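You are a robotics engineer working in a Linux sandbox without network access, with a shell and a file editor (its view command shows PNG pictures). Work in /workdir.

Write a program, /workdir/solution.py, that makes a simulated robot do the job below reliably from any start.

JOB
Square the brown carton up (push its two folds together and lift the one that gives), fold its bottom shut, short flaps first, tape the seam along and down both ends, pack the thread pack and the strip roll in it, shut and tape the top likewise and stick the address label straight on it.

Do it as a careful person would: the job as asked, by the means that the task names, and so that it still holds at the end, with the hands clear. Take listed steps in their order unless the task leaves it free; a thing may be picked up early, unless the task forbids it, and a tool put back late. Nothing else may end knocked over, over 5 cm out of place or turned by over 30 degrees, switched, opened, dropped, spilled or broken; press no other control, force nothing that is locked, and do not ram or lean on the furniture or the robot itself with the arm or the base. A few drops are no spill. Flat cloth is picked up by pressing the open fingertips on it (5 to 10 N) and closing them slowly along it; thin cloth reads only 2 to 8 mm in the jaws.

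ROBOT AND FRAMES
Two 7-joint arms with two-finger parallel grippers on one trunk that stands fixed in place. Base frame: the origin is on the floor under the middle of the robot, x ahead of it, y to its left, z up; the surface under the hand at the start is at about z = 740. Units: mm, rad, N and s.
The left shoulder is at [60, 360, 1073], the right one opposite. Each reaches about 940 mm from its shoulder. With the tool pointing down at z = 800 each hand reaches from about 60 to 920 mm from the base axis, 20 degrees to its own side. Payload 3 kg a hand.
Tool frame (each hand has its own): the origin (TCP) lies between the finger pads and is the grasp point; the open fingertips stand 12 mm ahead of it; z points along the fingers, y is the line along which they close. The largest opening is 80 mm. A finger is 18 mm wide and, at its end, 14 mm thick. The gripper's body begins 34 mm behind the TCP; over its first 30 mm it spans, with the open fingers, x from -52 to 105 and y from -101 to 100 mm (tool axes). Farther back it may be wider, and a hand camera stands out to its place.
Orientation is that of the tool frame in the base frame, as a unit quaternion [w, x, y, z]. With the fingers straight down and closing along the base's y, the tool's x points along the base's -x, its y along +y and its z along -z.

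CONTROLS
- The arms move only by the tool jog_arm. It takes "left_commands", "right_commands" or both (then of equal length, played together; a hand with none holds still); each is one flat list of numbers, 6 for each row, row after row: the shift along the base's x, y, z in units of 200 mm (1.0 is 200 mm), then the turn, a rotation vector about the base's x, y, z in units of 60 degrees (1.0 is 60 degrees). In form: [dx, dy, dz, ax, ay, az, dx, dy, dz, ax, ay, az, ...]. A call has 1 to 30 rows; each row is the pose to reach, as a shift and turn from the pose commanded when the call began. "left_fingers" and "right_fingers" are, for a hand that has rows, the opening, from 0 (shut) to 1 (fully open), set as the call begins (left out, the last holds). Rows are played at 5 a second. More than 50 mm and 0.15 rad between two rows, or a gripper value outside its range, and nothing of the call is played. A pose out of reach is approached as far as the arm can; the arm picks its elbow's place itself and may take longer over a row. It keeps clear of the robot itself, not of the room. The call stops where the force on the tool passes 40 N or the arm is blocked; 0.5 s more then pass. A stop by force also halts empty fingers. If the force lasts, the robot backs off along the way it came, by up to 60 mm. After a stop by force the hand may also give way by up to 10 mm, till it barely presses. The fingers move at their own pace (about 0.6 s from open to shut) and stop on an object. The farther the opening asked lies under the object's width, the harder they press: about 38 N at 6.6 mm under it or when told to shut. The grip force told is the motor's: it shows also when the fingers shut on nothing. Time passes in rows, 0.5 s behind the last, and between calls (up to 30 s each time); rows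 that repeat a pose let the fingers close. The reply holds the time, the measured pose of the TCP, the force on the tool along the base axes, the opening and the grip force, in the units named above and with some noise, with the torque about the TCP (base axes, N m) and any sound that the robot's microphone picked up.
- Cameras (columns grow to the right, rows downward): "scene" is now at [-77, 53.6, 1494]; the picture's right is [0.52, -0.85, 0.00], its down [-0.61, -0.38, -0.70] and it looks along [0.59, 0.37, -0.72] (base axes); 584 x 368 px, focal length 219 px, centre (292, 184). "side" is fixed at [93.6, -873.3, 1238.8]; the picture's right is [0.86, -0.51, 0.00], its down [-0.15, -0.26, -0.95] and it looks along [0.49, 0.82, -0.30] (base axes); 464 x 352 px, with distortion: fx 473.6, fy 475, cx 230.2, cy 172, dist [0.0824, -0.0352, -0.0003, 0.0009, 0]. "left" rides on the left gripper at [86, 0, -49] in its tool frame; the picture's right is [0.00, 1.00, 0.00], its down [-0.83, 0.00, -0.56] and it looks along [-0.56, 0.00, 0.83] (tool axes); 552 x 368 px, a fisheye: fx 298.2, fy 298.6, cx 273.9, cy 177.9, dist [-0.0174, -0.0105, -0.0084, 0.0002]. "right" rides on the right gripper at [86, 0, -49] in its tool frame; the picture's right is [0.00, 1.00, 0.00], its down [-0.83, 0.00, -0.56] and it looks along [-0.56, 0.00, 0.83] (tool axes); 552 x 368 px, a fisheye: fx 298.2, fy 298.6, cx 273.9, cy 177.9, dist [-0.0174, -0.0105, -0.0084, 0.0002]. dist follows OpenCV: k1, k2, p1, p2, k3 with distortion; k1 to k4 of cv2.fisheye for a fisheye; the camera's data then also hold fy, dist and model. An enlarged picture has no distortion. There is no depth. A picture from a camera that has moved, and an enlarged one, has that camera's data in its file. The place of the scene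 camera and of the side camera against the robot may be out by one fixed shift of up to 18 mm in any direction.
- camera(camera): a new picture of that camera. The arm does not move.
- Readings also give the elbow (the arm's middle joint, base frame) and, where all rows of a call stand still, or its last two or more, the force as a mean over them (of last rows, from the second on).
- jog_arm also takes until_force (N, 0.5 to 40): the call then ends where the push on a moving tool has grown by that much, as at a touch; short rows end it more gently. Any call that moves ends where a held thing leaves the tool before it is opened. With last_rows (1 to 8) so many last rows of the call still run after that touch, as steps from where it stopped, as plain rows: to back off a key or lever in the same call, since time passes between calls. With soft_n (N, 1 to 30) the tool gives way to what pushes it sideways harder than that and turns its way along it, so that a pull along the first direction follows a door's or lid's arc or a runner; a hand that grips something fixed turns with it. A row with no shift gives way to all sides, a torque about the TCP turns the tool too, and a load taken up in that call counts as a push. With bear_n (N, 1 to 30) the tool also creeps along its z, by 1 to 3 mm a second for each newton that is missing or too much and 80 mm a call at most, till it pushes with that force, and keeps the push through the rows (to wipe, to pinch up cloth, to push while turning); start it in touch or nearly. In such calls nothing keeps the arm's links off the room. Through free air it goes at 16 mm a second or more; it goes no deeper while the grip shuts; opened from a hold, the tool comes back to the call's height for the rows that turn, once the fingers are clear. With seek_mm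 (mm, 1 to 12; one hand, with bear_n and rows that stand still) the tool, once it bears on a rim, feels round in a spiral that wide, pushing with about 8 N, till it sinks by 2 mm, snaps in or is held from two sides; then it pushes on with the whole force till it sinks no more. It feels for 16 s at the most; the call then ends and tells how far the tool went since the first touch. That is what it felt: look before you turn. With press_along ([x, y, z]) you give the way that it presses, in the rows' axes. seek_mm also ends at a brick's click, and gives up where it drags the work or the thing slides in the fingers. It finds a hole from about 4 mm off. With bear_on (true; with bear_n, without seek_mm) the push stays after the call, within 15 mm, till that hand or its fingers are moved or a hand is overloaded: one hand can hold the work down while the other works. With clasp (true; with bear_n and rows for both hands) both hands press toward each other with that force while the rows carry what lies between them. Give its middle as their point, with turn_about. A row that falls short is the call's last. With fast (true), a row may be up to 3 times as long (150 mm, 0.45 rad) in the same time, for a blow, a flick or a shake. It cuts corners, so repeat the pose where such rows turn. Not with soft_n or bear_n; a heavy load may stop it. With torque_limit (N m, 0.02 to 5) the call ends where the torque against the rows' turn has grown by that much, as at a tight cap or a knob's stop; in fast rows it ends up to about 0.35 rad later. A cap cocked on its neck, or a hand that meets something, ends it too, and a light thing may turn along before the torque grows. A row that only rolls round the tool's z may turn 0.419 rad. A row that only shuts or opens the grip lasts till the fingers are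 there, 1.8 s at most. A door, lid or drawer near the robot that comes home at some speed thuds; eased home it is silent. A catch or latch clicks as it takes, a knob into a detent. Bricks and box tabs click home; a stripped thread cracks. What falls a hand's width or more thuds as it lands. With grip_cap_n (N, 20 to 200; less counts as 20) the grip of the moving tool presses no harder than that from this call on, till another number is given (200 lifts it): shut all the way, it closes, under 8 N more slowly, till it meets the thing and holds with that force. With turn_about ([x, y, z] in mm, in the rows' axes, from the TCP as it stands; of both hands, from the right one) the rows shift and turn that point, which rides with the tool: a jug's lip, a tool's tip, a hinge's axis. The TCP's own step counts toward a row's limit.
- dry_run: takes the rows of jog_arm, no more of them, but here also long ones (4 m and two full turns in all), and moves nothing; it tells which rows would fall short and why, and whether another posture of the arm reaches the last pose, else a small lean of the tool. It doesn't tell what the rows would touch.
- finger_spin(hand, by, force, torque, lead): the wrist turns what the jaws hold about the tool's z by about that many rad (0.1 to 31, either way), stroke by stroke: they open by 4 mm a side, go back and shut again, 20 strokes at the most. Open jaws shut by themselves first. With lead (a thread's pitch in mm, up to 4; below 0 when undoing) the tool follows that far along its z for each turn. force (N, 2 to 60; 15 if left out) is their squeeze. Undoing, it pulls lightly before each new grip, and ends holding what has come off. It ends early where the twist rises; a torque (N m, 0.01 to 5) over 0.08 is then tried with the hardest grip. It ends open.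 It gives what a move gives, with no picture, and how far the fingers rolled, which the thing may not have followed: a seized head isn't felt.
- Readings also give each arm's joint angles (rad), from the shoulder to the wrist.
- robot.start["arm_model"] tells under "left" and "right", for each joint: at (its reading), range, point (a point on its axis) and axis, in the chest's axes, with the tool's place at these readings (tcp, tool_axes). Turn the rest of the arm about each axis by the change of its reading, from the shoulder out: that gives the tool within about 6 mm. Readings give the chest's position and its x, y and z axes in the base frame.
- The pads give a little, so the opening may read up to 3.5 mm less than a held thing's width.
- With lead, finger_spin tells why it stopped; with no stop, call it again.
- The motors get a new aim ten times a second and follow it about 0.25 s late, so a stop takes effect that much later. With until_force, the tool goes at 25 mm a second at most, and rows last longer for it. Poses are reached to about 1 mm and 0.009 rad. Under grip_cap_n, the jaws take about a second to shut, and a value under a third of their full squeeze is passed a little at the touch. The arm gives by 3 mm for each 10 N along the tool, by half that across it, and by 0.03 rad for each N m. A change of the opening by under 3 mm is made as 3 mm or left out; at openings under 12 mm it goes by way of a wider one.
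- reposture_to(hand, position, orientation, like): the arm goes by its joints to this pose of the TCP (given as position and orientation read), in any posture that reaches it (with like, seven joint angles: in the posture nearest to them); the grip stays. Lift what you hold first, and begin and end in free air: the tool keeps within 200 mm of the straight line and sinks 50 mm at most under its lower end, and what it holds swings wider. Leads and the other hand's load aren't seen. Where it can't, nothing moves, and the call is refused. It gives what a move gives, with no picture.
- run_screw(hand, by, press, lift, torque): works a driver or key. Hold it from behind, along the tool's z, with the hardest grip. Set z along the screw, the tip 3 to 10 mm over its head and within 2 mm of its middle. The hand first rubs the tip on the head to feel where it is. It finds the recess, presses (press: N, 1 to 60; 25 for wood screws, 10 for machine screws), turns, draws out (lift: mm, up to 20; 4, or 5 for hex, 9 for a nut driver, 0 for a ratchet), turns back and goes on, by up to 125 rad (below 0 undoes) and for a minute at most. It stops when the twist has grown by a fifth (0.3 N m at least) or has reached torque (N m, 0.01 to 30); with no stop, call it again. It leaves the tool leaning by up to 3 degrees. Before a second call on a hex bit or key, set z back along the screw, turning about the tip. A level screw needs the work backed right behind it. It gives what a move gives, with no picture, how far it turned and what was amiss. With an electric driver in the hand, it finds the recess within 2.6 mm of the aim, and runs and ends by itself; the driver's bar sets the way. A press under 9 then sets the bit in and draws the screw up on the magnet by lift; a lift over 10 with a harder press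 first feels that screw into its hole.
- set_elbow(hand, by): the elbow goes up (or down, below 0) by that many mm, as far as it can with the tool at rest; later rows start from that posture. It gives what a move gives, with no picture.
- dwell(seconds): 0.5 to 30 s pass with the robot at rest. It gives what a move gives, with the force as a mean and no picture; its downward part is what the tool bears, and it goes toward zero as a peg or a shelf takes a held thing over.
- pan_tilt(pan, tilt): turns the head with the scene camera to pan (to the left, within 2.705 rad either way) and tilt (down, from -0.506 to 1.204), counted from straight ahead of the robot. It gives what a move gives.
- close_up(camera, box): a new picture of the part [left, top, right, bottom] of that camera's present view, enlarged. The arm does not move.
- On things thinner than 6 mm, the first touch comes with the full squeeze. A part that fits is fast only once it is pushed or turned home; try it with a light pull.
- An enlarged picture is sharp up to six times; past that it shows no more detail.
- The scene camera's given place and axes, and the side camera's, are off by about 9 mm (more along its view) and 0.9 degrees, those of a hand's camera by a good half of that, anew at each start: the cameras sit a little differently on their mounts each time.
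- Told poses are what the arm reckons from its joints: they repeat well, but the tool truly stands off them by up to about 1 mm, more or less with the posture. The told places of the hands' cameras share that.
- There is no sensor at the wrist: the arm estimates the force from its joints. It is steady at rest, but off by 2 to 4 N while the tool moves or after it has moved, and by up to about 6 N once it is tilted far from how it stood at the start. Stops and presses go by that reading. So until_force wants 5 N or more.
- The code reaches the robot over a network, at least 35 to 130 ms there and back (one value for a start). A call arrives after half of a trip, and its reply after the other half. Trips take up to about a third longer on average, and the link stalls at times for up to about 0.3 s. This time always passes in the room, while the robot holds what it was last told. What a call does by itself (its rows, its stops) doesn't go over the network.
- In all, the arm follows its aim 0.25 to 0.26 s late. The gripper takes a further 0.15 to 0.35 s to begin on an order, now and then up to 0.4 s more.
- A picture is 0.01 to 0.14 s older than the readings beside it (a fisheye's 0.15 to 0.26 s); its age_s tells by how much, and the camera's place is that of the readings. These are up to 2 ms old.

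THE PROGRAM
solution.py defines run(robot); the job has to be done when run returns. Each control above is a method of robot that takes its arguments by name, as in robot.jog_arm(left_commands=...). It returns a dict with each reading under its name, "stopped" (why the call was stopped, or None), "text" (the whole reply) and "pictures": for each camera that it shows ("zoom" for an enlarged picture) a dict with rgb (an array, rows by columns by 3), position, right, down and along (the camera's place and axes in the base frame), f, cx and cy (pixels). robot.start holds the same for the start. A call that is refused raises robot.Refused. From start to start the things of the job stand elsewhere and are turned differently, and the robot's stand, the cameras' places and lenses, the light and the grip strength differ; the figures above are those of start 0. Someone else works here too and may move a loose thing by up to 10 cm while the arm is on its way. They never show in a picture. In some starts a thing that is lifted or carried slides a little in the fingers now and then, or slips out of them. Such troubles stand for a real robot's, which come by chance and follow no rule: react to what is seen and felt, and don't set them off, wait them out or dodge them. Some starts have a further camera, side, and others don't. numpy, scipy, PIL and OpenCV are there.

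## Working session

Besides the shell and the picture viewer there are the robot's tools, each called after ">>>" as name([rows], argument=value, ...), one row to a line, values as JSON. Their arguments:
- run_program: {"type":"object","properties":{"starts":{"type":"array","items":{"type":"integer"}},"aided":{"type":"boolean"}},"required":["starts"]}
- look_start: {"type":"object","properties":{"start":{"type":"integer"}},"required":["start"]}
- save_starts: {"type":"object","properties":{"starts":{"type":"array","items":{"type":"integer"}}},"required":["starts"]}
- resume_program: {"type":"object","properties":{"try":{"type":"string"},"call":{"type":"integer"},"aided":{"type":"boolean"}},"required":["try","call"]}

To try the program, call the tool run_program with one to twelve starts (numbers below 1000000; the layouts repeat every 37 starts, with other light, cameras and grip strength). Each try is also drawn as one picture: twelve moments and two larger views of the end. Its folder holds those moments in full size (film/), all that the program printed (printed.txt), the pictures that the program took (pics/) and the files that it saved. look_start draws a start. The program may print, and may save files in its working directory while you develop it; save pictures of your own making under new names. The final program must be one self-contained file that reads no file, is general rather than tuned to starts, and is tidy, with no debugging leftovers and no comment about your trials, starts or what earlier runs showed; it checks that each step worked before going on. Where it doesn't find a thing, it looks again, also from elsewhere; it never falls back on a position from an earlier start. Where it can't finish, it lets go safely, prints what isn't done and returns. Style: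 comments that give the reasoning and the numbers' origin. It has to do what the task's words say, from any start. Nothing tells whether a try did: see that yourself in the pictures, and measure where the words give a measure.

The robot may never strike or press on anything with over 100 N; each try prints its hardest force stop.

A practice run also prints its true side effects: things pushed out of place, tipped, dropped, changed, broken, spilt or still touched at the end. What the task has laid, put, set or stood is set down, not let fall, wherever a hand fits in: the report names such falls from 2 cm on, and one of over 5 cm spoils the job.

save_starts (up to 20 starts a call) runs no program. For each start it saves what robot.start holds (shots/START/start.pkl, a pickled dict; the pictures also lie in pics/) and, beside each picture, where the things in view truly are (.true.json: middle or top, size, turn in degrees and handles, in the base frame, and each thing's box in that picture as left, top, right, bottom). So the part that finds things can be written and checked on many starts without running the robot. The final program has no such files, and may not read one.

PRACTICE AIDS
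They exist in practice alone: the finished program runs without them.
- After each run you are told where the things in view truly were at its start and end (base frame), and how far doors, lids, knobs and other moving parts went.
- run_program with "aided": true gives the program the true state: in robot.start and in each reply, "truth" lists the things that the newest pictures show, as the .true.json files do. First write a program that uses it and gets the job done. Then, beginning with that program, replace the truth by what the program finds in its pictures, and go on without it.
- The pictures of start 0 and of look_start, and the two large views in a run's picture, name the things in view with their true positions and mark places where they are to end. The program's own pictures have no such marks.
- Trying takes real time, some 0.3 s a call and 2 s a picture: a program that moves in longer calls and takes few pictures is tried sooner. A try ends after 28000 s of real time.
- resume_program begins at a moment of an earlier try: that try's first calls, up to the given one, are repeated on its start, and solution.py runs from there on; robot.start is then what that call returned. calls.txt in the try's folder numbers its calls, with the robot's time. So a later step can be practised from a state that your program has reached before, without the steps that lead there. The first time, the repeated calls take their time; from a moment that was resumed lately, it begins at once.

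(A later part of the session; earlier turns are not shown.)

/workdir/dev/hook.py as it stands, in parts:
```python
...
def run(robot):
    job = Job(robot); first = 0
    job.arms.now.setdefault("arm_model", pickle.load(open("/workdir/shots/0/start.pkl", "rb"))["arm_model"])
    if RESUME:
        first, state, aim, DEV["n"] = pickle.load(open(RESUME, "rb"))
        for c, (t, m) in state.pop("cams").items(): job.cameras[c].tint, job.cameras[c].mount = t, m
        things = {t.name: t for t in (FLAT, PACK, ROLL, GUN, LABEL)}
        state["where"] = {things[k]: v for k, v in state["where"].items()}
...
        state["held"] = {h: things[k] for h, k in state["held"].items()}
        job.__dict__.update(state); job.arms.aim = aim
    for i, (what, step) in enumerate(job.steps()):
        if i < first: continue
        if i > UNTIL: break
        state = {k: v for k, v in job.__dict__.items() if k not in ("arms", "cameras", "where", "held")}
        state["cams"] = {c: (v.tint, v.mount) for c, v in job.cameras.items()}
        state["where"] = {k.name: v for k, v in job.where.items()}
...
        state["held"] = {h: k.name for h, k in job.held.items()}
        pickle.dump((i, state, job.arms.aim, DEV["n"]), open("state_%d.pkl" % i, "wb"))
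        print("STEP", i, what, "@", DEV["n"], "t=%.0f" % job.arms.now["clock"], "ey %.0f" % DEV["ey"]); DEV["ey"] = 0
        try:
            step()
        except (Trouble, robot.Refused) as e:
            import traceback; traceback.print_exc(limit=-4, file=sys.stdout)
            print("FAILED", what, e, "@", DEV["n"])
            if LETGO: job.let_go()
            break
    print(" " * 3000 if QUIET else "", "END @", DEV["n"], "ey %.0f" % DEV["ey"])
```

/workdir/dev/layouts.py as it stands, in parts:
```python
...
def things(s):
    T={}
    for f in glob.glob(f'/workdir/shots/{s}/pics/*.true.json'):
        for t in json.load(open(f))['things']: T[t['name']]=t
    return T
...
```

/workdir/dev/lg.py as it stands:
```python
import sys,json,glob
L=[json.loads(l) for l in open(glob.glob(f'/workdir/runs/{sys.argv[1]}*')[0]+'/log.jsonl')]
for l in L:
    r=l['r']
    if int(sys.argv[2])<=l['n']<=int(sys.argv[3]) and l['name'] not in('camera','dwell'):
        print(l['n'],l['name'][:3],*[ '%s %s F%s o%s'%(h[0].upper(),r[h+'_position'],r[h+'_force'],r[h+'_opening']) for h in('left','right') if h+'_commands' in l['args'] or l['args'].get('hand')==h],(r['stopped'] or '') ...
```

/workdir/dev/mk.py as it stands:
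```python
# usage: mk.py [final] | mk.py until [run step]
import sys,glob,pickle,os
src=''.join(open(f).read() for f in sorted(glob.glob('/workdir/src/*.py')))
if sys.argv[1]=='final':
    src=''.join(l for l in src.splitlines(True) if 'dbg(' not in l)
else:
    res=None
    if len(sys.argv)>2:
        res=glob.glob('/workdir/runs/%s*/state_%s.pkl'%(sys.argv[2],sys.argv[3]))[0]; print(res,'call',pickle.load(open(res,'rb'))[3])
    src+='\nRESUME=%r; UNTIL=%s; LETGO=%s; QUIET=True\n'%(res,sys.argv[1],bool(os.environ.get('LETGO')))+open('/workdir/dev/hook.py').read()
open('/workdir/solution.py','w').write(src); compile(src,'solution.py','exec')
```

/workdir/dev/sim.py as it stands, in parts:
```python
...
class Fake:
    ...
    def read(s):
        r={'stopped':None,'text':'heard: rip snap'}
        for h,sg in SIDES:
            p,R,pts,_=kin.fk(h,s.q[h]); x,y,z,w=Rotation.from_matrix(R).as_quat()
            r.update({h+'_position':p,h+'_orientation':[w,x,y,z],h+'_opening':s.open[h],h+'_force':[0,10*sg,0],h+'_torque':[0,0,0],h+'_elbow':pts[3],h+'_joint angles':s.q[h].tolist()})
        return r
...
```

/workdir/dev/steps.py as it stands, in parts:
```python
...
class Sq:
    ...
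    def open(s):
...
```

>>> run_program(starts=[2,6,13,14,18,20], aided=true)

```text
start 2: the program crashed; ended at 162 s after 123 calls; force stops 0; side effects: none; picture: runs/076_start2/film.png
truly, at the start (base frame, mm): brown carton middle [547.0, 21.0, 742.0], turned -129.0 degrees; thread pack middle [590.0, 222.0, 765.0], turned -59.0 degrees; brown carton inside top [516.0, 46.0, 813.0], turned -129.0 degrees; strip roll middle [719.0, 98.0, 765.0], turned 25.0 degrees; address label middle [749.0, 266.0, 815.0], turned -120.0 degrees; brown carton back top flap middle [523.0, -139.0, 751.0], turned to 0.0 degrees (shut 90.0, open 0.0); brown carton right top flap middle [501.0, -160.0, 744.0], turned to -0.0 degrees (shut 90.0, open 0.0); brown carton front top flap middle [610.0, -30.0, 742.0], turned to 0.0 degrees (shut 90.0, open 0.0); brown carton left top flap middle [626.0, -4.0, 748.0], turned to 0.0 degrees (shut 90.0, open 0.0); carton leaflet middle [894.0, -76.0, 873.0], turned -90.0 degrees; brown carton back wall middle [459.0, -88.0, 751.0], turned to 178.0 degrees (shut 90.0, open 0.0); label feeder middle [771.0, 252.0, 777.0], turned -120.0 degrees; brown carton right wall middle [440.0, -111.0, 744.0], turned to 2.0 degrees (shut 90.0, open 0.0); brown carton left wall middle [566.0, 45.0, 748.0], turned to 2.0 degrees (shut 90.0, open 0.0); red tape gun middle [768.0, -380.0, 769.0], turned -1.0 degrees; brown carton left bottom flap middle [506.0, 93.0, 748.0], turned to 0.0 degrees (shut 90.0, open 0.0)
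truly, at the end (base frame, mm): brown carton middle [451.0, 172.0, 742.0], turned -91.0 degrees; thread pack middle [636.0, 332.0, 765.0], turned 0.0 degrees; brown carton inside top [412.0, 173.0, 813.0], turned -91.0 degrees; strip roll middle [719.0, 98.0, 765.0], turned 25.0 degrees; address label middle [749.0, 266.0, 815.0], turned -120.0 degrees; brown carton left bottom flap middle [374.0, 203.0, 748.0], turned to 0.4 degrees (shut 90.0, open 0.0); brown carton left wall middle [452.0, 202.0, 748.0], turned to 2.0 degrees (shut 90.0, open 0.0); brown carton front bottom flap middle [370.0, 173.0, 742.0], turned to 0.0 degrees (shut 90.0, open 0.0); brown carton left top flap middle [529.0, 201.0, 748.0], turned to -0.0 degrees (shut 90.0, open 0.0); brown carton front top flap middle [533.0, 171.0, 742.0], turned to 0.4 degrees (shut 90.0, open 0.0)
truly, parts that move: brown carton back top flap turns from 90 (shut) to 0 (open) degrees: 0 at the start, 0 to 0.5 on the way, 0.5 at the end; brown carton right top flap turns from 90 (shut) to 0 (open) degrees: -0 at the start, -0 to -0 on the way, -0 at the end; brown carton front top flap turns from 90 (shut) to 0 (open) degrees: 0 at the start, 0 to 0.4 on the way, 0.4 at the end; brown carton left top flap turns from 90 (shut) to 0 (open) degrees: 0 at the start, 0 to 0 on the way, -0 at the end; brown carton back wall turns from 90 (shut) to 0 (open) degrees: 178 at the start, 178 to 178 on the way, 178 at the end; brown carton right wall turns from 90 (shut) to 0 (open) degrees: 2 at the start, 2 to 2 on the way, 2 at the end; brown carton left wall turns from 90 (shut) to 0 (open) degrees: 2 at the start, 2 to 2 on the way, 2 at the end; brown carton left bottom flap turns from 90 (shut) to 0 (open) degrees: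 0 at the start, 0 to 0.4 on the way, 0.4 at the end
STEP 0 draw the flat carton to the work place @ 0 t=0 ey 0
  #5 survey carton [503. -48. -40.] 0.91083115 ||
  #5 survey thread pack [590. 213. -60.] 0.8216212 ||
  #5 survey strip roll [719.  84.   0.] 0.6648064 ||
  #5 survey tape gun [ 731. -420.    0.] 0.8073253 ||
  #5 survey address label [749. 252. -25.] 0.69315374 ||
  #13 spot carton [499.2 -30.9 -39.1] share 0.84 
  #35 calibrate [504.7 -32.2 -38.9   0.3   2.6   5.7  -0.3  -0.   -0.4   2.3  -0.9   1.7  -0.3   0.1   0.3] share 0.82 || btf:0 bw:178 lbf:0 rbf:0 rtf:0 rw:2
  #38 edge 0.0 wall 540.0 || btf:0 bw:178 rbf:0 rtf:0 rw:2
  #42 spot tape gun [ 731.6 -395.9   -1.4] share 0.99 err [ 0.6  1.1 -0.4]
  #47 spot address label [750.  264.8 -30.3] share 0.66 err [ 1.  -1.2 -0.3]
  #51 spot thread pack [590.4 221.9 -59.1] share 1.00 err [ 0.4 -0.1 -0.1]
  #55 spot strip roll [719.4  98.4   5.5] share 1.00 err [0.4 0.4 0. ]
  #59 spot carton [504.7 -32.  -38.8] share 0.88 
  #66 spot thread pack [590.8 221.8 -59. ] share 1.00 err [ 0.8 -0.2 -0. ]
  #70 spot thread pack [590.4 221.1 -59.1] share 1.00 err [ 0.4 -0.9 -0.1]
  #84 spot thread pack [637.  331.6  -0.2] share 1.00 err [ 1.  -0.4 -0.2]
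  #88 spot carton [504.8 -31.8 -38.8] share 0.86 
  #101 spot carton [451.  102.1  -1.4] share 0.84 
  #123 calibrate [451.1 101.7  -1.2   1.6   1.    5.8  -0.5  -0.2  -0.4   2.4  -2.    1.2  -0.4   0.1   0.1] share 0.80 || C [451.0, 172.0, 742.0] y-91.0 t0 fbf:0 ftf:0 lbf:0 ltf:0 lw:2
Traceback (most recent call last):
  File "solution.py", line 1479, in run
    pickle.dump((i, state, job.arms.aim, DEV["n"]), open("state_%d.pkl" % i, "wb"))
    ~~~~~~~~~~~^^^^^^^^^^^^^^^^^^^^^^^^^^^^^^^^^^^^^^^^^^^^^^^^^^^^^^^^^^^^^^^^^^^^
_pickle.PicklingError: Can't pickle <class '<run_path>.Thing'>: import of module '<run_path>' failed

start 6: the program crashed; ended at 544 s after 278 calls; force stops 0; side effects: none; picture: runs/076_start6/film.png
truly, at the start (base frame, mm): brown carton middle [690.0, 131.0, 742.0], turned -102.0 degrees; thread pack middle [636.0, 417.0, 765.0], turned -1.0 degrees; brown carton inside top [651.0, 139.0, 813.0], turned -102.0 degrees; strip roll middle [675.0, 326.0, 765.0], turned 137.0 degrees; address label middle [808.0, 402.0, 815.0], turned -103.0 degrees; brown carton back bottom flap middle [581.0, 11.0, 751.0], turned to 0.0 degrees (shut 90.0, open 0.0); brown carton right bottom flap middle [579.0, -20.0, 744.0], turned to -0.0 degrees (shut 90.0, open 0.0); brown carton back wall middle [661.0, -6.0, 751.0], turned to 178.0 degrees (shut 90.0, open 0.0); brown carton front bottom flap middle [610.0, 147.0, 742.0], turned to 0.0 degrees (shut 90.0, open 0.0); red tape gun middle [638.0, -219.0, 769.0], turned 5.0 degrees; brown carton back top flap middle [740.0, -23.0, 751.0], turned to 0.0 degrees (shut 90.0, open 0.0); brown carton left bottom flap middle [620.0, 176.0, 748.0], turned to 0.0 degrees (shut 90.0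, open 0.0); brown carton left wall middle [696.0, 160.0, 748.0], turned to 2.0 degrees (shut 90.0, open 0.0); brown carton front top flap middle [769.0, 114.0, 742.0], turned to 0.0 degrees (shut 90.0, open 0.0); brown carton left top flap middle [772.0, 144.0, 748.0], turned to 0.0 degrees (shut 90.0, open 0.0); label feeder middle [833.0, 396.0, 777.0], turned -103.0 degrees
truly, at the end (base frame, mm): brown carton middle [453.0, 131.0, 856.0], turned 179.0 degrees; thread pack middle [636.0, 417.0, 765.0], turned -1.0 degrees; brown carton inside top [452.0, 60.0, 896.0], turned 179.0 degrees; strip roll middle [675.0, 326.0, 765.0], turned 137.0 degrees; address label middle [808.0, 402.0, 815.0], turned -103.0 degrees; brown carton back bottom flap middle [450.0, 23.0, 902.0], turned to 90.6 degrees (shut 90.0, open 0.0); brown carton front bottom flap middle [453.0, 96.0, 902.0], turned to 90.5 degrees (shut 90.0, open 0.0); brown carton back wall middle [450.0, -12.0, 856.0], turned to 90.9 degrees (shut 90.0, open 0.0); brown carton left bottom flap middle [518.0, 59.0, 896.0], turned to 93.2 degrees (shut 90.0, open 0.0); brown carton right bottom flap middle [385.0, 60.0, 896.0], turned to 94.2 degrees (shut 90.0, open 0.0); brown carton left wall middle [553.0, 58.0, 856.0], turned to 89.1 degrees (shut 90.0, open 0.0); brown carton right wall middle [350.0, 61.0, 856.0], turned to 89.1 degrees (shut 90.0, open 0.0); brown carton back top flap middle [450.0, -12.0, 775.0], turned to 0.2 degrees (shut 90.0, open 0.0); brown carton front top flap middle [453.0, 131.0, 775.0], turned to 0.3 degrees (shut 90.0, open 0.0); brown carton left top flap middle [553.0, 58.0, 779.0], turned to 0.0 degrees (shut 90.0, open 0.0); brown carton right top flap middle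 [350.0, 61.0, 779.0], turned to 0.0 degrees (shut 90.0, open 0.0)
truly, parts that move: brown carton back bottom flap turns from 90 (shut) to 0 (open) degrees: 0 at the start, -0.1 to 90.6 on the way, 90.6 at the end; brown carton right bottom flap turns from 90 (shut) to 0 (open) degrees: -0 at the start, -0 to 166.9 on the way, 94.2 at the end; brown carton back wall turns from 90 (shut) to 0 (open) degrees: 178 at the start, 45.7 to 178 on the way, 90.9 at the end; brown carton front bottom flap turns from 90 (shut) to 0 (open) degrees: 0 at the start, 0 to 90.5 on the way, 90.5 at the end; brown carton back top flap turns from 90 (shut) to 0 (open) degrees: 0 at the start, -0.1 to 1.2 on the way, 0.2 at the end; brown carton left bottom flap turns from 90 (shut) to 0 (open) degrees: 0 at the start, 0 to 165.3 on the way, 93.2 at the end; brown carton left wall turns from 90 (shut) to 0 (open) degrees: 2 at the start, 2 to 134.3 on the way, 89.1 at the end; brown carton front top flap turns from 90 (shut) to 0 (open) degrees: 0 at the start, -0.2 to 0.5 on the way, 0.3 at the end
  #237 roll (-40, 12, 12) [1.6 0.7 0.1] shift -1.7 L 179.5 [1.2 0.7 1.4] 0.14 22.0 5 || C [453.0, 132.0, 856.0] y179.0 t90
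  #238 roll (-70, 12, 25) [-2.4  0.8 -1. ] shift -1.7 L 179.5 [-0.1  1.  -0.8] -0.06 22.0 7 || C [453.0, 132.0, 856.0] y179.0 t90
  #239 roll (-90, 12, 42) [-2.1 -0.2 -2.7] shift -1.7 L 179.5 [-0.1  1.  -1. ] -0.2 22.0 8 || C [453.0, 132.0, 856.0] y179.0 t90
  #242 hold [-3.1  1.2 15.4] || C [453.0, 131.0, 856.0] y179.0 t90
  #243 roll (-101, 12, 45) [-5.2 -0.4 -4.4] shift -1.7 L 179.5 [-1.6  1.8 -2.8] 0.17 22.0 8 || C [453.0, 131.0, 856.0] y179.0 t90
  #245 roll (-122, -13, 62) [-0.7 -0.6  0.2] shift -1.7 L 179.5 [-0.9  1.3 -6.2] 0.39 22.0 8 || C [453.0, 131.0, 856.0] y179.0 t90
  #246 roll (-112.0, -13, 62) [-0.1  0.2  1.2] shift -3.7 L 179.5 [-8.5  0.7 -6.1] 1.07 22.0 9 || C [455.0, 131.0, 857.0] y179.0 t90
  #247 roll (-112.0, -28, 56) [0.3 0.1 1. ] shift -3.9 L 179.5 [-6.3  0.5 -7.2] 1.16 22.0 10 || C [454.0, 131.0, 857.0] y179.0 t90
  #248 roll (-112.0, -42, 50) [0.8 0.1 0.9] shift -3.7 L 179.5 [-7.   1.4 -6.7] 1.1 22.0 11 || C [454.0, 131.0, 857.0] y179.0 t90
  #249 roll (-112.0, -42, 46) [-0.1  0.3 -0.7] shift -3.3 L 179.5 [-4.8  1.6 -8. ] 0.9 22.0 0 || C [454.0, 131.0, 857.0] y179.0 t90
  #250 jog_arm heard: snap
  #250 roll (-112.0, -42, 42) [ 0.  -0.7  0.9] shift -3.3 L 179.5 [-6.6  0.1 -6.1] 0.87 22.0 0 || C [454.0, 131.0, 857.0] y179.0 t90
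  #251 roll (-137.0, -42, 42) [-0.4  0.4 -0. ] shift -3.3 L 179.5 [-0.5  0.7 -8.2] 0.26 22.0 0 || C [454.0, 131.0, 856.0] y179.0 t90
  #272 measure [450.9  60.2  -1.2] share 0.87 || C [453.0, 131.0, 856.0] y179.0 t90 bbf:90 btf:0 bw:90 fbf:90 ftf:0 lbf:93 ltf:0 lw:89 rbf:94 rw:89
  #275 tape [[20 20 18 17 15 13 14 13 13 13 13 11 14 12 13 15 15 15 17 17]] ||
  #275 tape [[12 11 10 10 11 11 10 10 10 10  8]] ||
  #277 tape [[19 18 19 18 20 18 19 19 18 19 17 20 18 19 20 20 21 20 20 21]] ||
  #277 tape [[20 19 19 18 17 16 15 16 16 18 17]] ||
Traceback (most recent call last):
  File "solution.py", line 1479, in run
    pickle.dump((i, state, job.arms.aim, DEV["n"]), open("state_%d.pkl" % i, "wb"))
    ~~~~~~~~~~~^^^^^^^^^^^^^^^^^^^^^^^^^^^^^^^^^^^^^^^^^^^^^^^^^^^^^^^^^^^^^^^^^^^^
_pickle.PicklingError: Can't pickle <class '<run_path>.Thing'>: import of module '<run_path>' failed

start 13: the program crashed; ended at 198 s after 148 calls; force stops 0; side effects: none; picture: runs/076_start13/film.png
truly, at the start (base frame, mm): thread pack middle [460.0, 223.0, 765.0], turned -54.0 degrees; brown carton inside top [538.0, 18.0, 813.0], turned -122.0 degrees; strip roll middle [413.0, 332.0, 765.0], turned 22.0 degrees; address label middle [726.0, 297.0, 815.0], turned -100.0 degrees; brown carton back bottom flap middle [428.0, -78.0, 751.0], turned to 0.0 degrees (shut 90.0, open 0.0); brown carton back wall middle [497.0, -121.0, 751.0], turned to 178.0 degrees (shut 90.0, open 0.0); brown carton right bottom flap middle [415.0, -105.0, 744.0], turned to -0.0 degrees (shut 90.0, open 0.0); brown carton right wall middle [481.0, -147.0, 744.0], turned to 2.0 degrees (shut 90.0, open 0.0); brown carton front bottom flap middle [503.0, 40.0, 742.0], turned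 to 0.0 degrees (shut 90.0, open 0.0); brown carton left bottom flap middle [522.0, 64.0, 748.0], turned to 0.0 degrees (shut 90.0, open 0.0); brown carton left wall middle [588.0, 22.0, 748.0], turned to 2.0 degrees (shut 90.0, open 0.0); brown carton back top flap middle [566.0, -165.0, 751.0], turned to 0.0 degrees (shut 90.0, open 0.0); brown carton right top flap middle [546.0, -188.0, 744.0], turned to -0.0 degrees (shut 90.0, open 0.0); brown carton front top flap middle [641.0, -47.0, 742.0], turned to 0.0 degrees (shut 90.0, open 0.0); brown carton left top flap middle [653.0, -19.0, 748.0], turned to 0.0 degrees (shut 90.0, open 0.0); red tape gun middle [523.0, -324.0, 769.0], turned -14.0 degrees
truly, at the end (base frame, mm): brown carton middle [453.0, 175.0, 742.0], turned -92.0 degrees; thread pack middle [555.0, 396.0, 765.0], turned -1.0 degrees; brown carton inside top [413.0, 176.0, 813.0], turned -92.0 degrees; strip roll middle [614.0, 308.0, 765.0], turned 50.0 degrees; address label middle [726.0, 297.0, 815.0], turned -100.0 degrees; red tape gun middle [523.0, -324.0, 769.0], turned -14.0 degrees; brown carton left bottom flap middle [376.0, 207.0, 748.0], turned to 0.4 degrees (shut 90.0, open 0.0); brown carton left wall middle [454.0, 205.0, 748.0], turned to 2.0 degrees (shut 90.0, open 0.0); brown carton front bottom flap middle [371.0, 177.0, 742.0], turned to 0.0 degrees (shut 90.0, open 0.0); brown carton left top flap middle [531.0, 202.0, 748.0], turned to 0.0 degrees (shut 90.0, open 0.0); brown carton front top flap middle [534.0, 172.0, 742.0], turned to 0.0 degrees (shut 90.0, open 0.0); orange border strip middle [562.0, -610.0, 751.0], turned -91.0 degrees
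truly, parts that move: brown carton back bottom flap turns from 90 (shut) to 0 (open) degrees: 0 at the start, 0 to 0 on the way, 0 at the end; brown carton back wall turns from 90 (shut) to 0 (open) degrees: 178 at the start, 178 to 178 on the way, 178 at the end; brown carton right bottom flap turns from 90 (shut) to 0 (open) degrees: -0 at the start, -0 to -0 on the way, -0 at the end; brown carton right wall turns from 90 (shut) to 0 (open) degrees: 2 at the start, 2 to 2 on the way, 2 at the end; brown carton front bottom flap turns from 90 (shut) to 0 (open) degrees: 0 at the start, 0 to 0 on the way, 0 at the end; brown carton left bottom flap turns from 90 (shut) to 0 (open) degrees: 0 at the start, 0 to 0.4 on the way, 0.4 at the end; brown carton left wall turns from 90 (shut) to 0 (open) degrees: 2 at the start, 2 to 2 on the way, 2 at the end; brown carton back top flap turns from 90 (shut) to 0 (open) degrees: 0 at the start, 0 to 0.3 on the way, 0.3 at the end
STEP 0 draw the flat carton to the work place @ 0 t=0 ey 0
  #5 survey carton [530. -66. -30.] 0.89315665 ||
  #5 survey thread pack [452. 216. -50.] 0.74152505 ||
  #5 survey strip roll [407. 327.   0.] 0.66098493 ||
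  #5 survey tape gun [ 470. -339.  -15.] 0.81633174 ||
  #5 survey address label [722. 288. -10.] 0.75863135 ||
  #13 spot carton [534.6 -68.2 -32.4] share 0.82 
  #35 calibrate [535.5 -62.1 -31.8   3.1  -2.1   5.   -0.2   0.5  -0.3   2.7   7.1   7.8  -0.2   0.2   0.4] share 0.80 || bbf:0 btf:0 bw:178 rbf:0 rtf:0 rw:2
  #38 edge 0.0 wall 536.0 || bbf:0 btf:0 bw:178 rbf:0 rtf:0 rw:2
  #42 spot tape gun [ 483.  -332.3  -13.7] share 0.99 err [0.7 0.3 0.3]
  #47 spot address label [726.1 296.   -9.3] share 0.79 err [ 0.1 -1.   0.7]
  #51 spot thread pack [460.9 222.4 -53.7] share 1.00 err [ 0.9 -0.6  0.3]
  #55 spot strip roll [414.3 331.6  -3.2] share 1.00 err [ 1.3 -0.4  0. ]
  #59 spot carton [535.  -62.5 -31.7] share 0.75 
  #66 spot thread pack [460.8 222.4 -53.7] share 1.00 err [ 0.8 -0.6  0.3]
  #70 spot thread pack [460.9 220.5 -53.7] share 1.00 err [ 0.9 -2.5  0.3]
  #84 spot thread pack [555.9 395.1  -0. ] share 1.00 err [ 0.9 -0.9  1. ]
  #91 spot strip roll [414.2 331.7  -4.7] share 1.00 err [ 1.2 -0.3  0. ]
  #95 spot strip roll [415.1 331.1  -3.5] share 1.00 err [ 2.1 -0.9  0. ]
  #101 jog_arm heard: thud | stopped in row 4 (left hand): the held thing left the tool; the commanded pose is now the measured one
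  #109 spot strip roll [615.5 307.1  -3.7] share 1.00 err [ 1.5 -0.9  0. ]
  #113 spot carton [535.1 -62.3 -31.7] share 0.79 
  #126 spot carton [450.9 103.6  -1.9] share 0.85 
  #148 calibrate [450.6 105.   -1.8   3.   -5.5   4.7  -0.6   0.5  -0.2   2.7   7.2   6.7  -0.2   0.3   0.4] share 0.77 || C [453.0, 175.0, 742.0] y-92.0 t0 fbf:0 ftf:0 lbf:0 ltf:0 lw:2
Traceback (most recent call last):
  File "solution.py", line 1479, in run
    pickle.dump((i, state, job.arms.aim, DEV["n"]), open("state_%d.pkl" % i, "wb"))
    ~~~~~~~~~~~^^^^^^^^^^^^^^^^^^^^^^^^^^^^^^^^^^^^^^^^^^^^^^^^^^^^^^^^^^^^^^^^^^^^
_pickle.PicklingError: Can't pickle <class '<run_path>.Thing'>: import of module '<run_path>' failed

start 14: the program crashed; ended at 207 s after 148 calls; force stops 0; side effects: none; picture: runs/076_start14/film.png
truly, at the start (base frame, mm): brown carton middle [636.0, 53.0, 742.0], turned -67.0 degrees; thread pack middle [633.0, 261.0, 765.0], turned 146.0 degrees; brown carton inside top [600.0, 37.0, 813.0], turned -67.0 degrees; strip roll middle [536.0, 391.0, 765.0], turned -3.0 degrees; address label middle [789.0, 267.0, 815.0], turned -63.0 degrees; brown carton back bottom flap middle [615.0, -108.0, 751.0], turned to 0.0 degrees (shut 90.0, open 0.0); brown carton right bottom flap middle [630.0, -134.0, 744.0], turned to -0.0 degrees (shut 90.0, open 0.0); brown carton back wall middle [690.0, -76.0, 751.0], turned to 178.0 degrees (shut 90.0, open 0.0); brown carton front bottom flap middle [561.0, 21.0, 742.0], turned to 0.0 degrees (shut 90.0, open 0.0); brown carton left bottom flap middle [553.0, 51.0, 748.0], turned to 0.0 degrees (shut 90.0, open 0.0); brown carton right wall middle [702.0, -104.0, 744.0], turned to 2.0 degrees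 (shut 90.0, open 0.0); brown carton left wall middle [625.0, 80.0, 748.0], turned to 2.0 degrees (shut 90.0, open 0.0); brown carton back top flap middle [765.0, -45.0, 751.0], turned to 0.0 degrees (shut 90.0, open 0.0); brown carton right top flap middle [773.0, -74.0, 744.0], turned to -0.0 degrees (shut 90.0, open 0.0); brown carton left top flap middle [696.0, 110.0, 748.0], turned to 0.0 degrees (shut 90.0, open 0.0); brown carton front top flap middle [711.0, 84.0, 742.0], turned to 0.0 degrees (shut 90.0, open 0.0)
truly, at the end (base frame, mm): brown carton middle [457.0, 173.0, 742.0], turned -90.0 degrees; thread pack middle [656.0, 372.0, 765.0], turned 180.0 degrees; brown carton inside top [418.0, 173.0, 813.0], turned -90.0 degrees; strip roll middle [536.0, 404.0, 765.0], turned 9.0 degrees; address label middle [789.0, 267.0, 815.0], turned -63.0 degrees; brown carton left bottom flap middle [380.0, 204.0, 748.0], turned to 0.0 degrees (shut 90.0, open 0.0); brown carton left wall middle [458.0, 203.0, 748.0], turned to 2.0 degrees (shut 90.0, open 0.0); brown carton front bottom flap middle [376.0, 173.0, 742.0], turned to 0.1 degrees (shut 90.0, open 0.0); brown carton left top flap middle [535.0, 202.0, 748.0], turned to 0.1 degrees (shut 90.0, open 0.0); brown carton front top flap middle [539.0, 172.0, 742.0], turned to 0.1 degrees (shut 90.0, open 0.0)
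truly, parts that move: brown carton back bottom flap turns from 90 (shut) to 0 (open) degrees: 0 at the start, 0 to 0.4 on the way, 0.4 at the end; brown carton right bottom flap turns from 90 (shut) to 0 (open) degrees: -0 at the start, -0 to -0 on the way, -0 at the end; brown carton back wall turns from 90 (shut) to 0 (open) degrees: 178 at the start, 178 to 178 on the way, 178 at the end; brown carton front bottom flap turns from 90 (shut) to 0 (open) degrees: 0 at the start, 0 to 0.1 on the way, 0.1 at the end; brown carton left bottom flap turns from 90 (shut) to 0 (open) degrees: 0 at the start, 0 to 0 on the way, 0 at the end; brown carton right wall turns from 90 (shut) to 0 (open) degrees: 2 at the start, 2 to 2 on the way, 2 at the end; brown carton left wall turns from 90 (shut) to 0 (open) degrees: 2 at the start, 2 to 2 on the way, 2 at the end; brown carton back top flap turns from 90 (shut) to 0 (open) degrees: 0 at the start, 0 to 0 on the way, 0 at the end
STEP 0 draw the flat carton to the work place @ 0 t=0 ey 0
  #5 survey carton [674. -30.  25.] 0.91134167 ||
  #5 survey thread pack [641. 243. -30.] 0.8594184 ||
  #5 survey strip roll [539. 372.   0.] 0.6575415 ||
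  #5 survey tape gun [ 698. -441.   15.] 0.806829 ||
  #5 survey address label [794. 249.  25.] 0.8510925 ||
  #13 spot carton [669.1  -9.7  23.2] share 0.87 
  #35 calibrate [664.6 -11.8  23.   -0.9  -5.   -2.7  -0.2  -0.3   0.5   1.6  -0.9  -4.1  -0.1   0.5  -0.4] share 0.78 || 
  #38 edge 0.0 wall 536.0 || 
  #42 spot tape gun [ 687.  -425.5   15.1] share 0.98 err [ 0.6 -0.1  1.1]
  #47 spot address label [789.6 268.3  26.8] share 0.78 err [ 0.6  1.3 -0.2]
  #51 spot thread pack [634.1 261.6 -33.4] share 1.00 err [1.1 0.6 0.6]
  #55 spot strip roll [535.9 393.    5.7] share 1.00 err [-0.1  2.   0. ]
  #59 spot carton [664.7 -12.7  22.7] share 0.88 
  #66 spot thread pack [634.2 261.8 -33.4] share 1.00 err [1.2 0.8 0.6]
  #70 spot thread pack [635.8 262.3 -33.9] share 0.86 err [2.8 1.3 0.1]
  #84 spot thread pack [657.3 373.9  -0.4] share 0.96 err [ 1.3  1.9 -0.4]
  #88 spot carton [664.8 -12.8  22.7] share 0.89 
  #101 spot carton [457.6 102.7  -0.7] share 0.83 
  #108 spot strip roll [536.2 392.7   4.6] share 1.00 err [0.2 1.7 0. ]
  #112 spot strip roll [536.9 394.    3.9] share 0.96 err [0.9 3.  0. ]
  #126 spot strip roll [536.6 406.    4.4] share 1.00 err [0.6 2.  0. ]
  #148 calibrate [457.4 103.   -0.3  -2.4  -6.   -4.2  -0.4  -0.2   0.4   2.8  -1.4  -5.3  -0.1   0.4  -0.3] share 0.77 || C [457.0, 173.0, 742.0] y-90.0 t0 fbf:0 ftf:0 lbf:0 ltf:0 lw:2
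Traceback (most recent call last):
  File "solution.py", line 1479, in run
    pickle.dump((i, state, job.arms.aim, DEV["n"]), open("state_%d.pkl" % i, "wb"))
    ~~~~~~~~~~~^^^^^^^^^^^^^^^^^^^^^^^^^^^^^^^^^^^^^^^^^^^^^^^^^^^^^^^^^^^^^^^^^^^^
_pickle.PicklingError: Can't pickle <class '<run_path>.Thing'>: import of module '<run_path>' failed

start 18: the program crashed; ended at 174 s after 127 calls; force stops 0; side effects: none; picture: runs/076_start18/film.png
truly, at the start (base frame, mm): brown carton middle [674.0, 71.0, 742.0], turned -91.0 degrees; thread pack middle [402.0, 239.0, 765.0], turned -134.0 degrees; brown carton inside top [635.0, 72.0, 813.0], turned -91.0 degrees; strip roll middle [730.0, 448.0, 765.0], turned -15.0 degrees; address label middle [711.0, 310.0, 815.0], turned -98.0 degrees; brown carton back bottom flap middle [590.0, -67.0, 751.0], turned to 0.0 degrees (shut 90.0, open 0.0); brown carton right bottom flap middle [593.0, -97.0, 744.0], turned to -0.0 degrees (shut 90.0, open 0.0); brown carton back wall middle [671.0, -69.0, 751.0], turned to 178.0 degrees (shut 90.0, open 0.0); brown carton right wall middle [670.0, -99.0, 744.0], turned to 2.0 degrees (shut 90.0, open 0.0); brown carton front bottom flap middle [593.0, 73.0, 742.0], turned to 0.0 degrees (shut 90.0, open 0.0); brown carton left bottom flap middle [598.0, 103.0, 748.0], turned to 0.0 degrees (shut 90.0, open 0.0); brown carton left wall middle [675.0, 101.0, 748.0], turned to 2.0 degrees (shut 90.0, open 0.0); brown carton back top flap middle [752.0, -71.0, 751.0], turned to 0.0 degrees (shut 90.0, open 0.0); brown carton right top flap middle [748.0, -101.0, 744.0], turned to -0.0 degrees (shut 90.0, open 0.0); label feeder middle [737.0, 306.0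, 777.0], turned -98.0 degrees; brown carton front top flap middle [756.0, 69.0, 742.0], turned to 0.0 degrees (shut 90.0, open 0.0)
truly, at the end (base frame, mm): brown carton middle [455.0, 176.0, 742.0], turned -89.0 degrees; thread pack middle [556.0, 396.0, 765.0], turned -180.0 degrees; brown carton inside top [415.0, 176.0, 813.0], turned -89.0 degrees; strip roll middle [730.0, 448.0, 765.0], turned -15.0 degrees; address label middle [711.0, 310.0, 815.0], turned -98.0 degrees; brown carton left bottom flap middle [377.0, 205.0, 748.0], turned to 0.0 degrees (shut 90.0, open 0.0); brown carton left wall middle [454.0, 206.0, 748.0], turned to 2.0 degrees (shut 90.0, open 0.0); brown carton front bottom flap middle [373.0, 175.0, 742.0], turned to 0.1 degrees (shut 90.0, open 0.0); brown carton left top flap middle [532.0, 207.0, 748.0], turned to 0.0 degrees (shut 90.0, open 0.0); brown carton front top flap middle [536.0, 177.0, 742.0], turned to 0.0 degrees (shut 90.0, open 0.0); orange border strip middle [612.0, -510.0, 751.0], turned -91.0 degrees
truly, parts that move: brown carton back bottom flap turns from 90 (shut) to 0 (open) degrees: 0 at the start, 0 to 0 on the way, -0 at the end; brown carton right bottom flap turns from 90 (shut) to 0 (open) degrees: -0 at the start, -0 to -0 on the way, 0 at the end; brown carton back wall turns from 90 (shut) to 0 (open) degrees: 178 at the start, 178 to 178 on the way, 178 at the end; brown carton right wall turns from 90 (shut) to 0 (open) degrees: 2 at the start, 2 to 2 on the way, 2 at the end; brown carton front bottom flap turns from 90 (shut) to 0 (open) degrees: 0 at the start, 0 to 0.1 on the way, 0.1 at the end; brown carton left bottom flap turns from 90 (shut) to 0 (open) degrees: 0 at the start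, 0 to 0 on the way, 0 at the end; brown carton left wall turns from 90 (shut) to 0 (open) degrees: 2 at the start, 2 to 2 on the way, 2 at the end; brown carton back top flap turns from 90 (shut) to 0 (open) degrees: 0 at the start, 0 to 0 on the way, 0 at the end
STEP 0 draw the flat carton to the work place @ 0 t=0 ey 0
  #5 survey carton [704.   3.   0.] 0.84443057 ||
  #5 survey thread pack [422. 249.  40.] 0.65849 ||
  #5 survey strip roll [764. 462.   0.] 0.6114414 ||
  #5 survey tape gun [ 803. -288.    5.] 0.7676748 ||
  #5 survey address label [743. 324. -10.] 0.7652607 ||
  #13 spot carton [673.2   2.4  -1.9] share 0.80 
  #35 calibrate [672.6   0.9  -1.7  -1.   -1.2  -2.   -0.2  -0.2  -0.1   0.    3.1   3.5  -0.3  -0.1  -0. ] share 0.79 || C [674.0, 71.0, 742.0] y-91.0 t0 
  #38 edge 0.0 wall 636.0 || 
  #42 spot tape gun [ 769.2 -286.5    5.9] share 0.97 err [-0.5  0.6 -0.1]
  #47 spot address label [711.5 310.5  -8.5] share 0.66 err [ 0.5  0.5 -0.5]
  #51 spot thread pack [401.9 239.6  45.8] share 1.00 err [-0.1  0.6 -0.2]
  #55 spot strip roll [729.  448.6  -5.2] share 1.00 err [-1.   0.6  0. ]
  #59 spot strip roll [728.9 448.3  -5.5] share 1.00 err [-1.1  0.3  0. ]
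  #63 spot carton [672.6  -0.2  -1.9] share 0.86 
  #70 spot thread pack [402.1 239.5  45.7] share 1.00 err [ 0.1  0.5 -0.3]
  #74 spot thread pack [402.2 239.6  46.1] share 0.87 err [0.2 0.6 0.1]
  #88 spot thread pack [556.2 396.1  -0. ] share 0.98 err [ 0.2  0.1 -0. ]
  #92 spot carton [672.8  -0.1  -1.9] share 0.85 
  #105 spot carton [455.4 104.8   0. ] share 0.84 
  #127 calibrate [455.2 106.2   0.3  -1.3  -1.6  -2.9  -0.3  -0.1  -0.1   0.4   2.6   2.6  -0.4  -0.2  -0. ] share 0.79 || C [455.0, 176.0, 742.0] y-89.0 t0 fbf:0 ftf:0 lbf:0 ltf:0 lw:2
Traceback (most recent call last):
  File "solution.py", line 1479, in run
    pickle.dump((i, state, job.arms.aim, DEV["n"]), open("state_%d.pkl" % i, "wb"))
    ~~~~~~~~~~~^^^^^^^^^^^^^^^^^^^^^^^^^^^^^^^^^^^^^^^^^^^^^^^^^^^^^^^^^^^^^^^^^^^^
_pickle.PicklingError: Can't pickle <class '<run_path>.Thing'>: import of module '<run_path>' failed

start 20: the program crashed; ended at 272 s after 187 calls; force stops 0; side effects: none; picture: runs/076_start20/film.png
truly, at the start (base frame, mm): thread pack middle [565.0, 357.0, 765.0], turned 48.0 degrees; brown carton inside top [450.0, 108.0, 813.0], turned -171.0 degrees; strip roll middle [445.0, 277.0, 765.0], turned 7.0 degrees; address label middle [735.0, 292.0, 815.0], turned -100.0 degrees; brown carton left top flap middle [498.0, -3.0, 748.0], turned to 0.0 degrees (shut 90.0, open 0.0); brown carton front top flap middle [469.0, -12.0, 742.0], turned to 0.0 degrees (shut 90.0, open 0.0); brown carton left wall middle [486.0, 73.0, 748.0], turned to 2.0 degrees (shut 90.0, open 0.0); brown carton back top flap middle [331.0, -34.0, 751.0], turned to 0.0 degrees (shut 90.0, open 0.0); brown carton right top flap middle [301.0, -35.0, 744.0], turned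 to -0.0 degrees (shut 90.0, open 0.0); brown carton back wall middle [318.0, 46.0, 751.0], turned to 178.0 degrees (shut 90.0, open 0.0); brown carton left bottom flap middle [473.0, 150.0, 748.0], turned to 0.0 degrees (shut 90.0, open 0.0); brown carton front bottom flap middle [443.0, 149.0, 742.0], turned to 0.0 degrees (shut 90.0, open 0.0); red tape gun middle [573.0, -272.0, 769.0], turned 26.0 degrees; brown carton right wall middle [288.0, 41.0, 744.0], turned to 2.0 degrees (shut 90.0, open 0.0); brown carton back bottom flap middle [305.0, 126.0, 751.0], turned to 0.0 degrees (shut 90.0, open 0.0); label feeder middle [760.0, 288.0, 777.0], turned -100.0 degrees
truly, at the end (base frame, mm): brown carton middle [452.0, 175.0, 742.0], turned -90.0 degrees; thread pack middle [604.0, 343.0, 765.0], turned -90.0 degrees; brown carton inside top [412.0, 175.0, 813.0], turned -90.0 degrees; strip roll middle [696.0, 164.0, 765.0], turned 22.0 degrees; address label middle [735.0, 292.0, 815.0], turned -100.0 degrees; brown carton left bottom flap middle [374.0, 206.0, 748.0], turned to 0.3 degrees (shut 90.0, open 0.0); brown carton left wall middle [452.0, 205.0, 748.0], turned to 2.0 degrees (shut 90.0, open 0.0); red tape gun middle [573.0, -272.0, 769.0], turned 26.0 degrees; brown carton front bottom flap middle [370.0, 175.0, 742.0], turned to 0.0 degrees (shut 90.0, open 0.0); brown carton left top flap middle [529.0, 204.0, 748.0], turned to -0.0 degrees (shut 90.0, open 0.0); brown carton front top flap middle [533.0, 174.0, 742.0], turned to 0.1 degrees (shut 90.0, open 0.0); orange border strip middle [562.0, -610.0, 751.0], turned -91.0 degrees
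truly, parts that move: brown carton left top flap turns from 90 (shut) to 0 (open) degrees: 0 at the start, 0 to 0 on the way, -0 at the end; brown carton front top flap turns from 90 (shut) to 0 (open) degrees: 0 at the start, 0 to 0.1 on the way, 0.1 at the end; brown carton left wall turns from 90 (shut) to 0 (open) degrees: 2 at the start, 2 to 2 on the way, 2 at the end; brown carton back top flap turns from 90 (shut) to 0 (open) degrees: 0 at the start, 0 to 0.5 on the way, 0.5 at the end; brown carton right top flap turns from 90 (shut) to 0 (open) degrees: -0 at the start, -0.1 to -0 on the way, -0 at the end; brown carton back wall turns from 90 (shut) to 0 (open) degrees: 178 at the start, 178 to 178 on the way, 178 at the end; brown carton left bottom flap turns from 90 (shut) to 0 (open) degrees: 0 at the start, 0 to 0.4 on the way, 0.3 at the end; brown carton front bottom flap turns from 90 (shut) to 0 (open) degrees: 0 at the start, 0 to 0 on the way, 0 at the end
STEP 0 draw the flat carton to the work place @ 0 t=0 ey 0
  #5 survey carton [386.  60. -80.] 0.8893926 ||
  #5 survey thread pack [566. 357.  50.] 0.6831479 ||
  #5 survey strip roll [443. 279.   0.] 0.56064355 ||
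  #5 survey tape gun [ 542. -294.   25.] 0.7454332 ||
  #5 survey address label [731. 294. -10.] 0.69683146 ||
  #13 spot carton [387.5  59.6 -79.6] share 0.71 
  #35 calibrate [386.1  57.8 -80.8  -1.6  -0.6  -6.1  -0.   -0.    0.5   0.3   1.5  -6.9  -0.3   0.2  -0.3] share 0.81 || bbf:0 fbf:0 lbf:0 lw:2
  #38 edge 0.0 wall 540.0 || 
  #42 spot tape gun [ 544.4 -302.5   25.4] share 0.72 err [-1.9  0.9 -0.6]
  #47 spot address label [732.9 290.9  -8.9] share 0.76 err [-2.1 -1.1  1.1]
  #51 spot thread pack [564.5 355.6  48.6] share 1.00 err [-0.5 -1.4  0.6]
  #55 spot strip roll [444.6 276.   -1.6] share 1.00 err [-0.4 -1.   0. ]
  #59 spot carton [388.4  57.9 -80.4] share 0.76 
  #66 spot strip roll [444.6 276.1  -1.7] share 1.00 err [-0.4 -0.9  0. ]
  #70 spot strip roll [444.7 275.2  -0.1] share 1.00 err [-0.3 -1.8  0. ]
  #84 spot strip roll [695.4 163.6   0.1] share 1.00 err [-0.6 -0.4  0. ]
  #88 spot carton [388.4  58.3 -80.4] share 0.77 
  #101 spot carton [447.7 102.3 -43.3] share 0.91 
  #114 spot carton [450.1 104.8  -4.5] share 0.86 
  #127 spot carton [450.1 105.   -0.7] share 0.86 
  #134 spot thread pack [564.8 355.7  48.5] share 1.00 err [-0.2 -1.3  0.5]
  #138 spot thread pack None share 0.00 
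  #143 spot thread pack [476.1 353.4  44.6] share 1.00 err [-1.9 -1.6  0.6]
  #147 spot thread pack [476.9 354.   44.4] share 1.00 err [-1.1 -1.   0.4]
  #151 spot thread pack [478.4 354.   44.6] share 1.00 err [ 0.4 -1.   0.6]
  #165 spot thread pack [603.3 342.5 -89.7] share 1.00 err [-0.7 -0.5  0.3]
  #187 calibrate [450.  105.1  -0.7  -0.1  -2.5  -4.1  -0.2  -0.3   0.5   0.9   1.3  -6.3  -0.4   0.3  -0.6] share 0.80 || C [452.0, 175.0, 742.0] y-90.0 t0 fbf:0 ftf:0 lbf:0 ltf:0 lw:2
Traceback (most recent call last):
  File "solution.py", line 1479, in run
    pickle.dump((i, state, job.arms.aim, DEV["n"]), open("state_%d.pkl" % i, "wb"))
    ~~~~~~~~~~~^^^^^^^^^^^^^^^^^^^^^^^^^^^^^^^^^^^^^^^^^^^^^^^^^^^^^^^^^^^^^^^^^^^^
_pickle.PicklingError: Can't pickle <class '<run_path>.Thing'>: import of module '<run_path>' failed
```

```bash
cd /workdir && python3 - <<'E'
s=open('dev/hook.py').read()
s=s.replace('''        state["held"] = {h: things[k]''','''        state["home"] = {things[k]: v for k, v in state.get("home", {}).items()}
        state["held"] = {h: things[k]''')
s=s.replace('''        state["held"] = {h: k.name''','''        state["home"] = {k.name: v for k, v in job.home.items()}
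        state["held"] = {h: k.name''')
open('dev/hook.py','w').write(s)
E
python3 dev/mk.py 12; grep -n 'home' solution.py | tail -4; python3 dev/lg.py 076_start13 96 103; grep -E "STEP|measure|squeeze|ELBOW|POSTURE|REFUSED" runs/076_start6/printed.txt | cut -c1-190
```

```text
798:                    self.home[thing] = place, position, yaw
836:        place, position, yaw = self.home[thing]
1470:        state["home"] = {things[k]: v for k, v in state.get("home", {}).items()}
1479:        state["home"] = {k.name: v for k, v in job.home.items()}
96 jog L [414.1, 331.5, 787.9] F[-0.3, 0.1, 2.5] o69.8 
97 jog L [414.1, 331.6, 787.9] F[-0.3, -0.1, 2.4] o52.6 
98 jog L [414.0, 332.2, 812.6] F[1.3, -1.7, 0.2] o52.6 
99 jog L [413.7, 331.8, 977.8] F[0.2, -0.9, -0.3] o52.6 
100 rep L [616.2, 308.3, 977.4] F[-0.3, -0.8, 2.6] o52.6 
101 jog L [615.6, 307.8, 881.5] F[-0.2, -0.3, 0.5] o41.4 stopped in row 4 (left hand): the held thing left the tool; 
102 jog L [615.7, 307.8, 881.7] F[0.7, -0.8, -0.2] o0.0 
103 jog L [615.7, 307.8, 881.6] F[0.7, -0.9, -0.2] o70.6 
STEP 0 draw the flat carton to the work place @ 0 t=0 ey 0
STEP 1 square the carton up @ 94 t=126 ey 402
  #99 squeeze [-0.2 24.9 -0.2] [  0.  -24.6  -2.2] || bbf:0 btf:0 bw:178 fbf:0 ftf:0 lbf:0 ltf:0 lw:2
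  #110 measure [451.2 179.4  -0.7  37.4] share 0.91 || bbf:0 btf:0 bw:144 fbf:0 ftf:0 lbf:0 ltf:0 lw:35 rbf:0 rtf:0 rw:35
  #131 measure [451.7  60.   -0.8  86.7] share 0.80 || bbf:0 btf:0 bw:93 fbf:0 ftf:0 lbf:0 ltf:0 lw:86 rbf:0 rtf:0 rw:86
  #146 measure [452.6  59.3  -0.8  91.5] share 0.83 || bbf:0 btf:0 bw:88 fbf:0 ftf:0 lbf:0 ltf:0 lw:91 rbf:0 rtf:0 rw:91
STEP 2 stand it bottom up @ 146 t=277 ey 388
  #164 measure [450.   59.8  90.3  -2.7  -0.4   0.5   1. ] share 0.95 || C [378.0, 61.0, 856.0] y-90.0 t90 bbf:0 btf:0 bw:91 fbf:0 ftf:0 lbf:0 ltf:0 lw:89 rbf:0 rtf:0 rw:89
STEP 3 fold the bottom's short flaps @ 164 t=314 ey 374
  #177 measure [448.8  59.5  90.5  87.4  89.8   0.3   0.9] share 0.95 || C [377.0, 59.0, 856.0] y-89.0 t90 bbf:0 btf:1 bw:90 fbf:0 ftf:0 lbf:93 ltf:0 lw:89 rbf:93 rtf:0 rw:89
STEP 4 fold the bottom's long flaps @ 177 t=342 ey 338
  #192 measure [451.   60.2  -0.7  90.   90.   -1.3   0.3] share 0.93 || C [453.0, 132.0, 856.0] y180.0 t90 bbf:0 btf:0 bw:90 fbf:0 ftf:0 lbf:93 ltf:0 lw:89 rbf:93
  #206 measure [451.1  60.   -1.3  90.   90.   47.5  49.4] share 0.92 || C [453.0, 132.0, 856.0] y179.0 t90 bbf:49 btf:0 bw:90 fbf:49 ftf:0 lbf:93 ltf:0 lw:89 rbf:93
STEP 5 tape the bottom @ 206 t=404 ey 376
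  #272 measure [450.9  60.2  -1.2] share 0.87 || C [453.0, 131.0, 856.0] y179.0 t90 bbf:90 btf:0 bw:90 fbf:90 ftf:0 lbf:93 ltf:0 lw:89 rbf:94 rw:89
```

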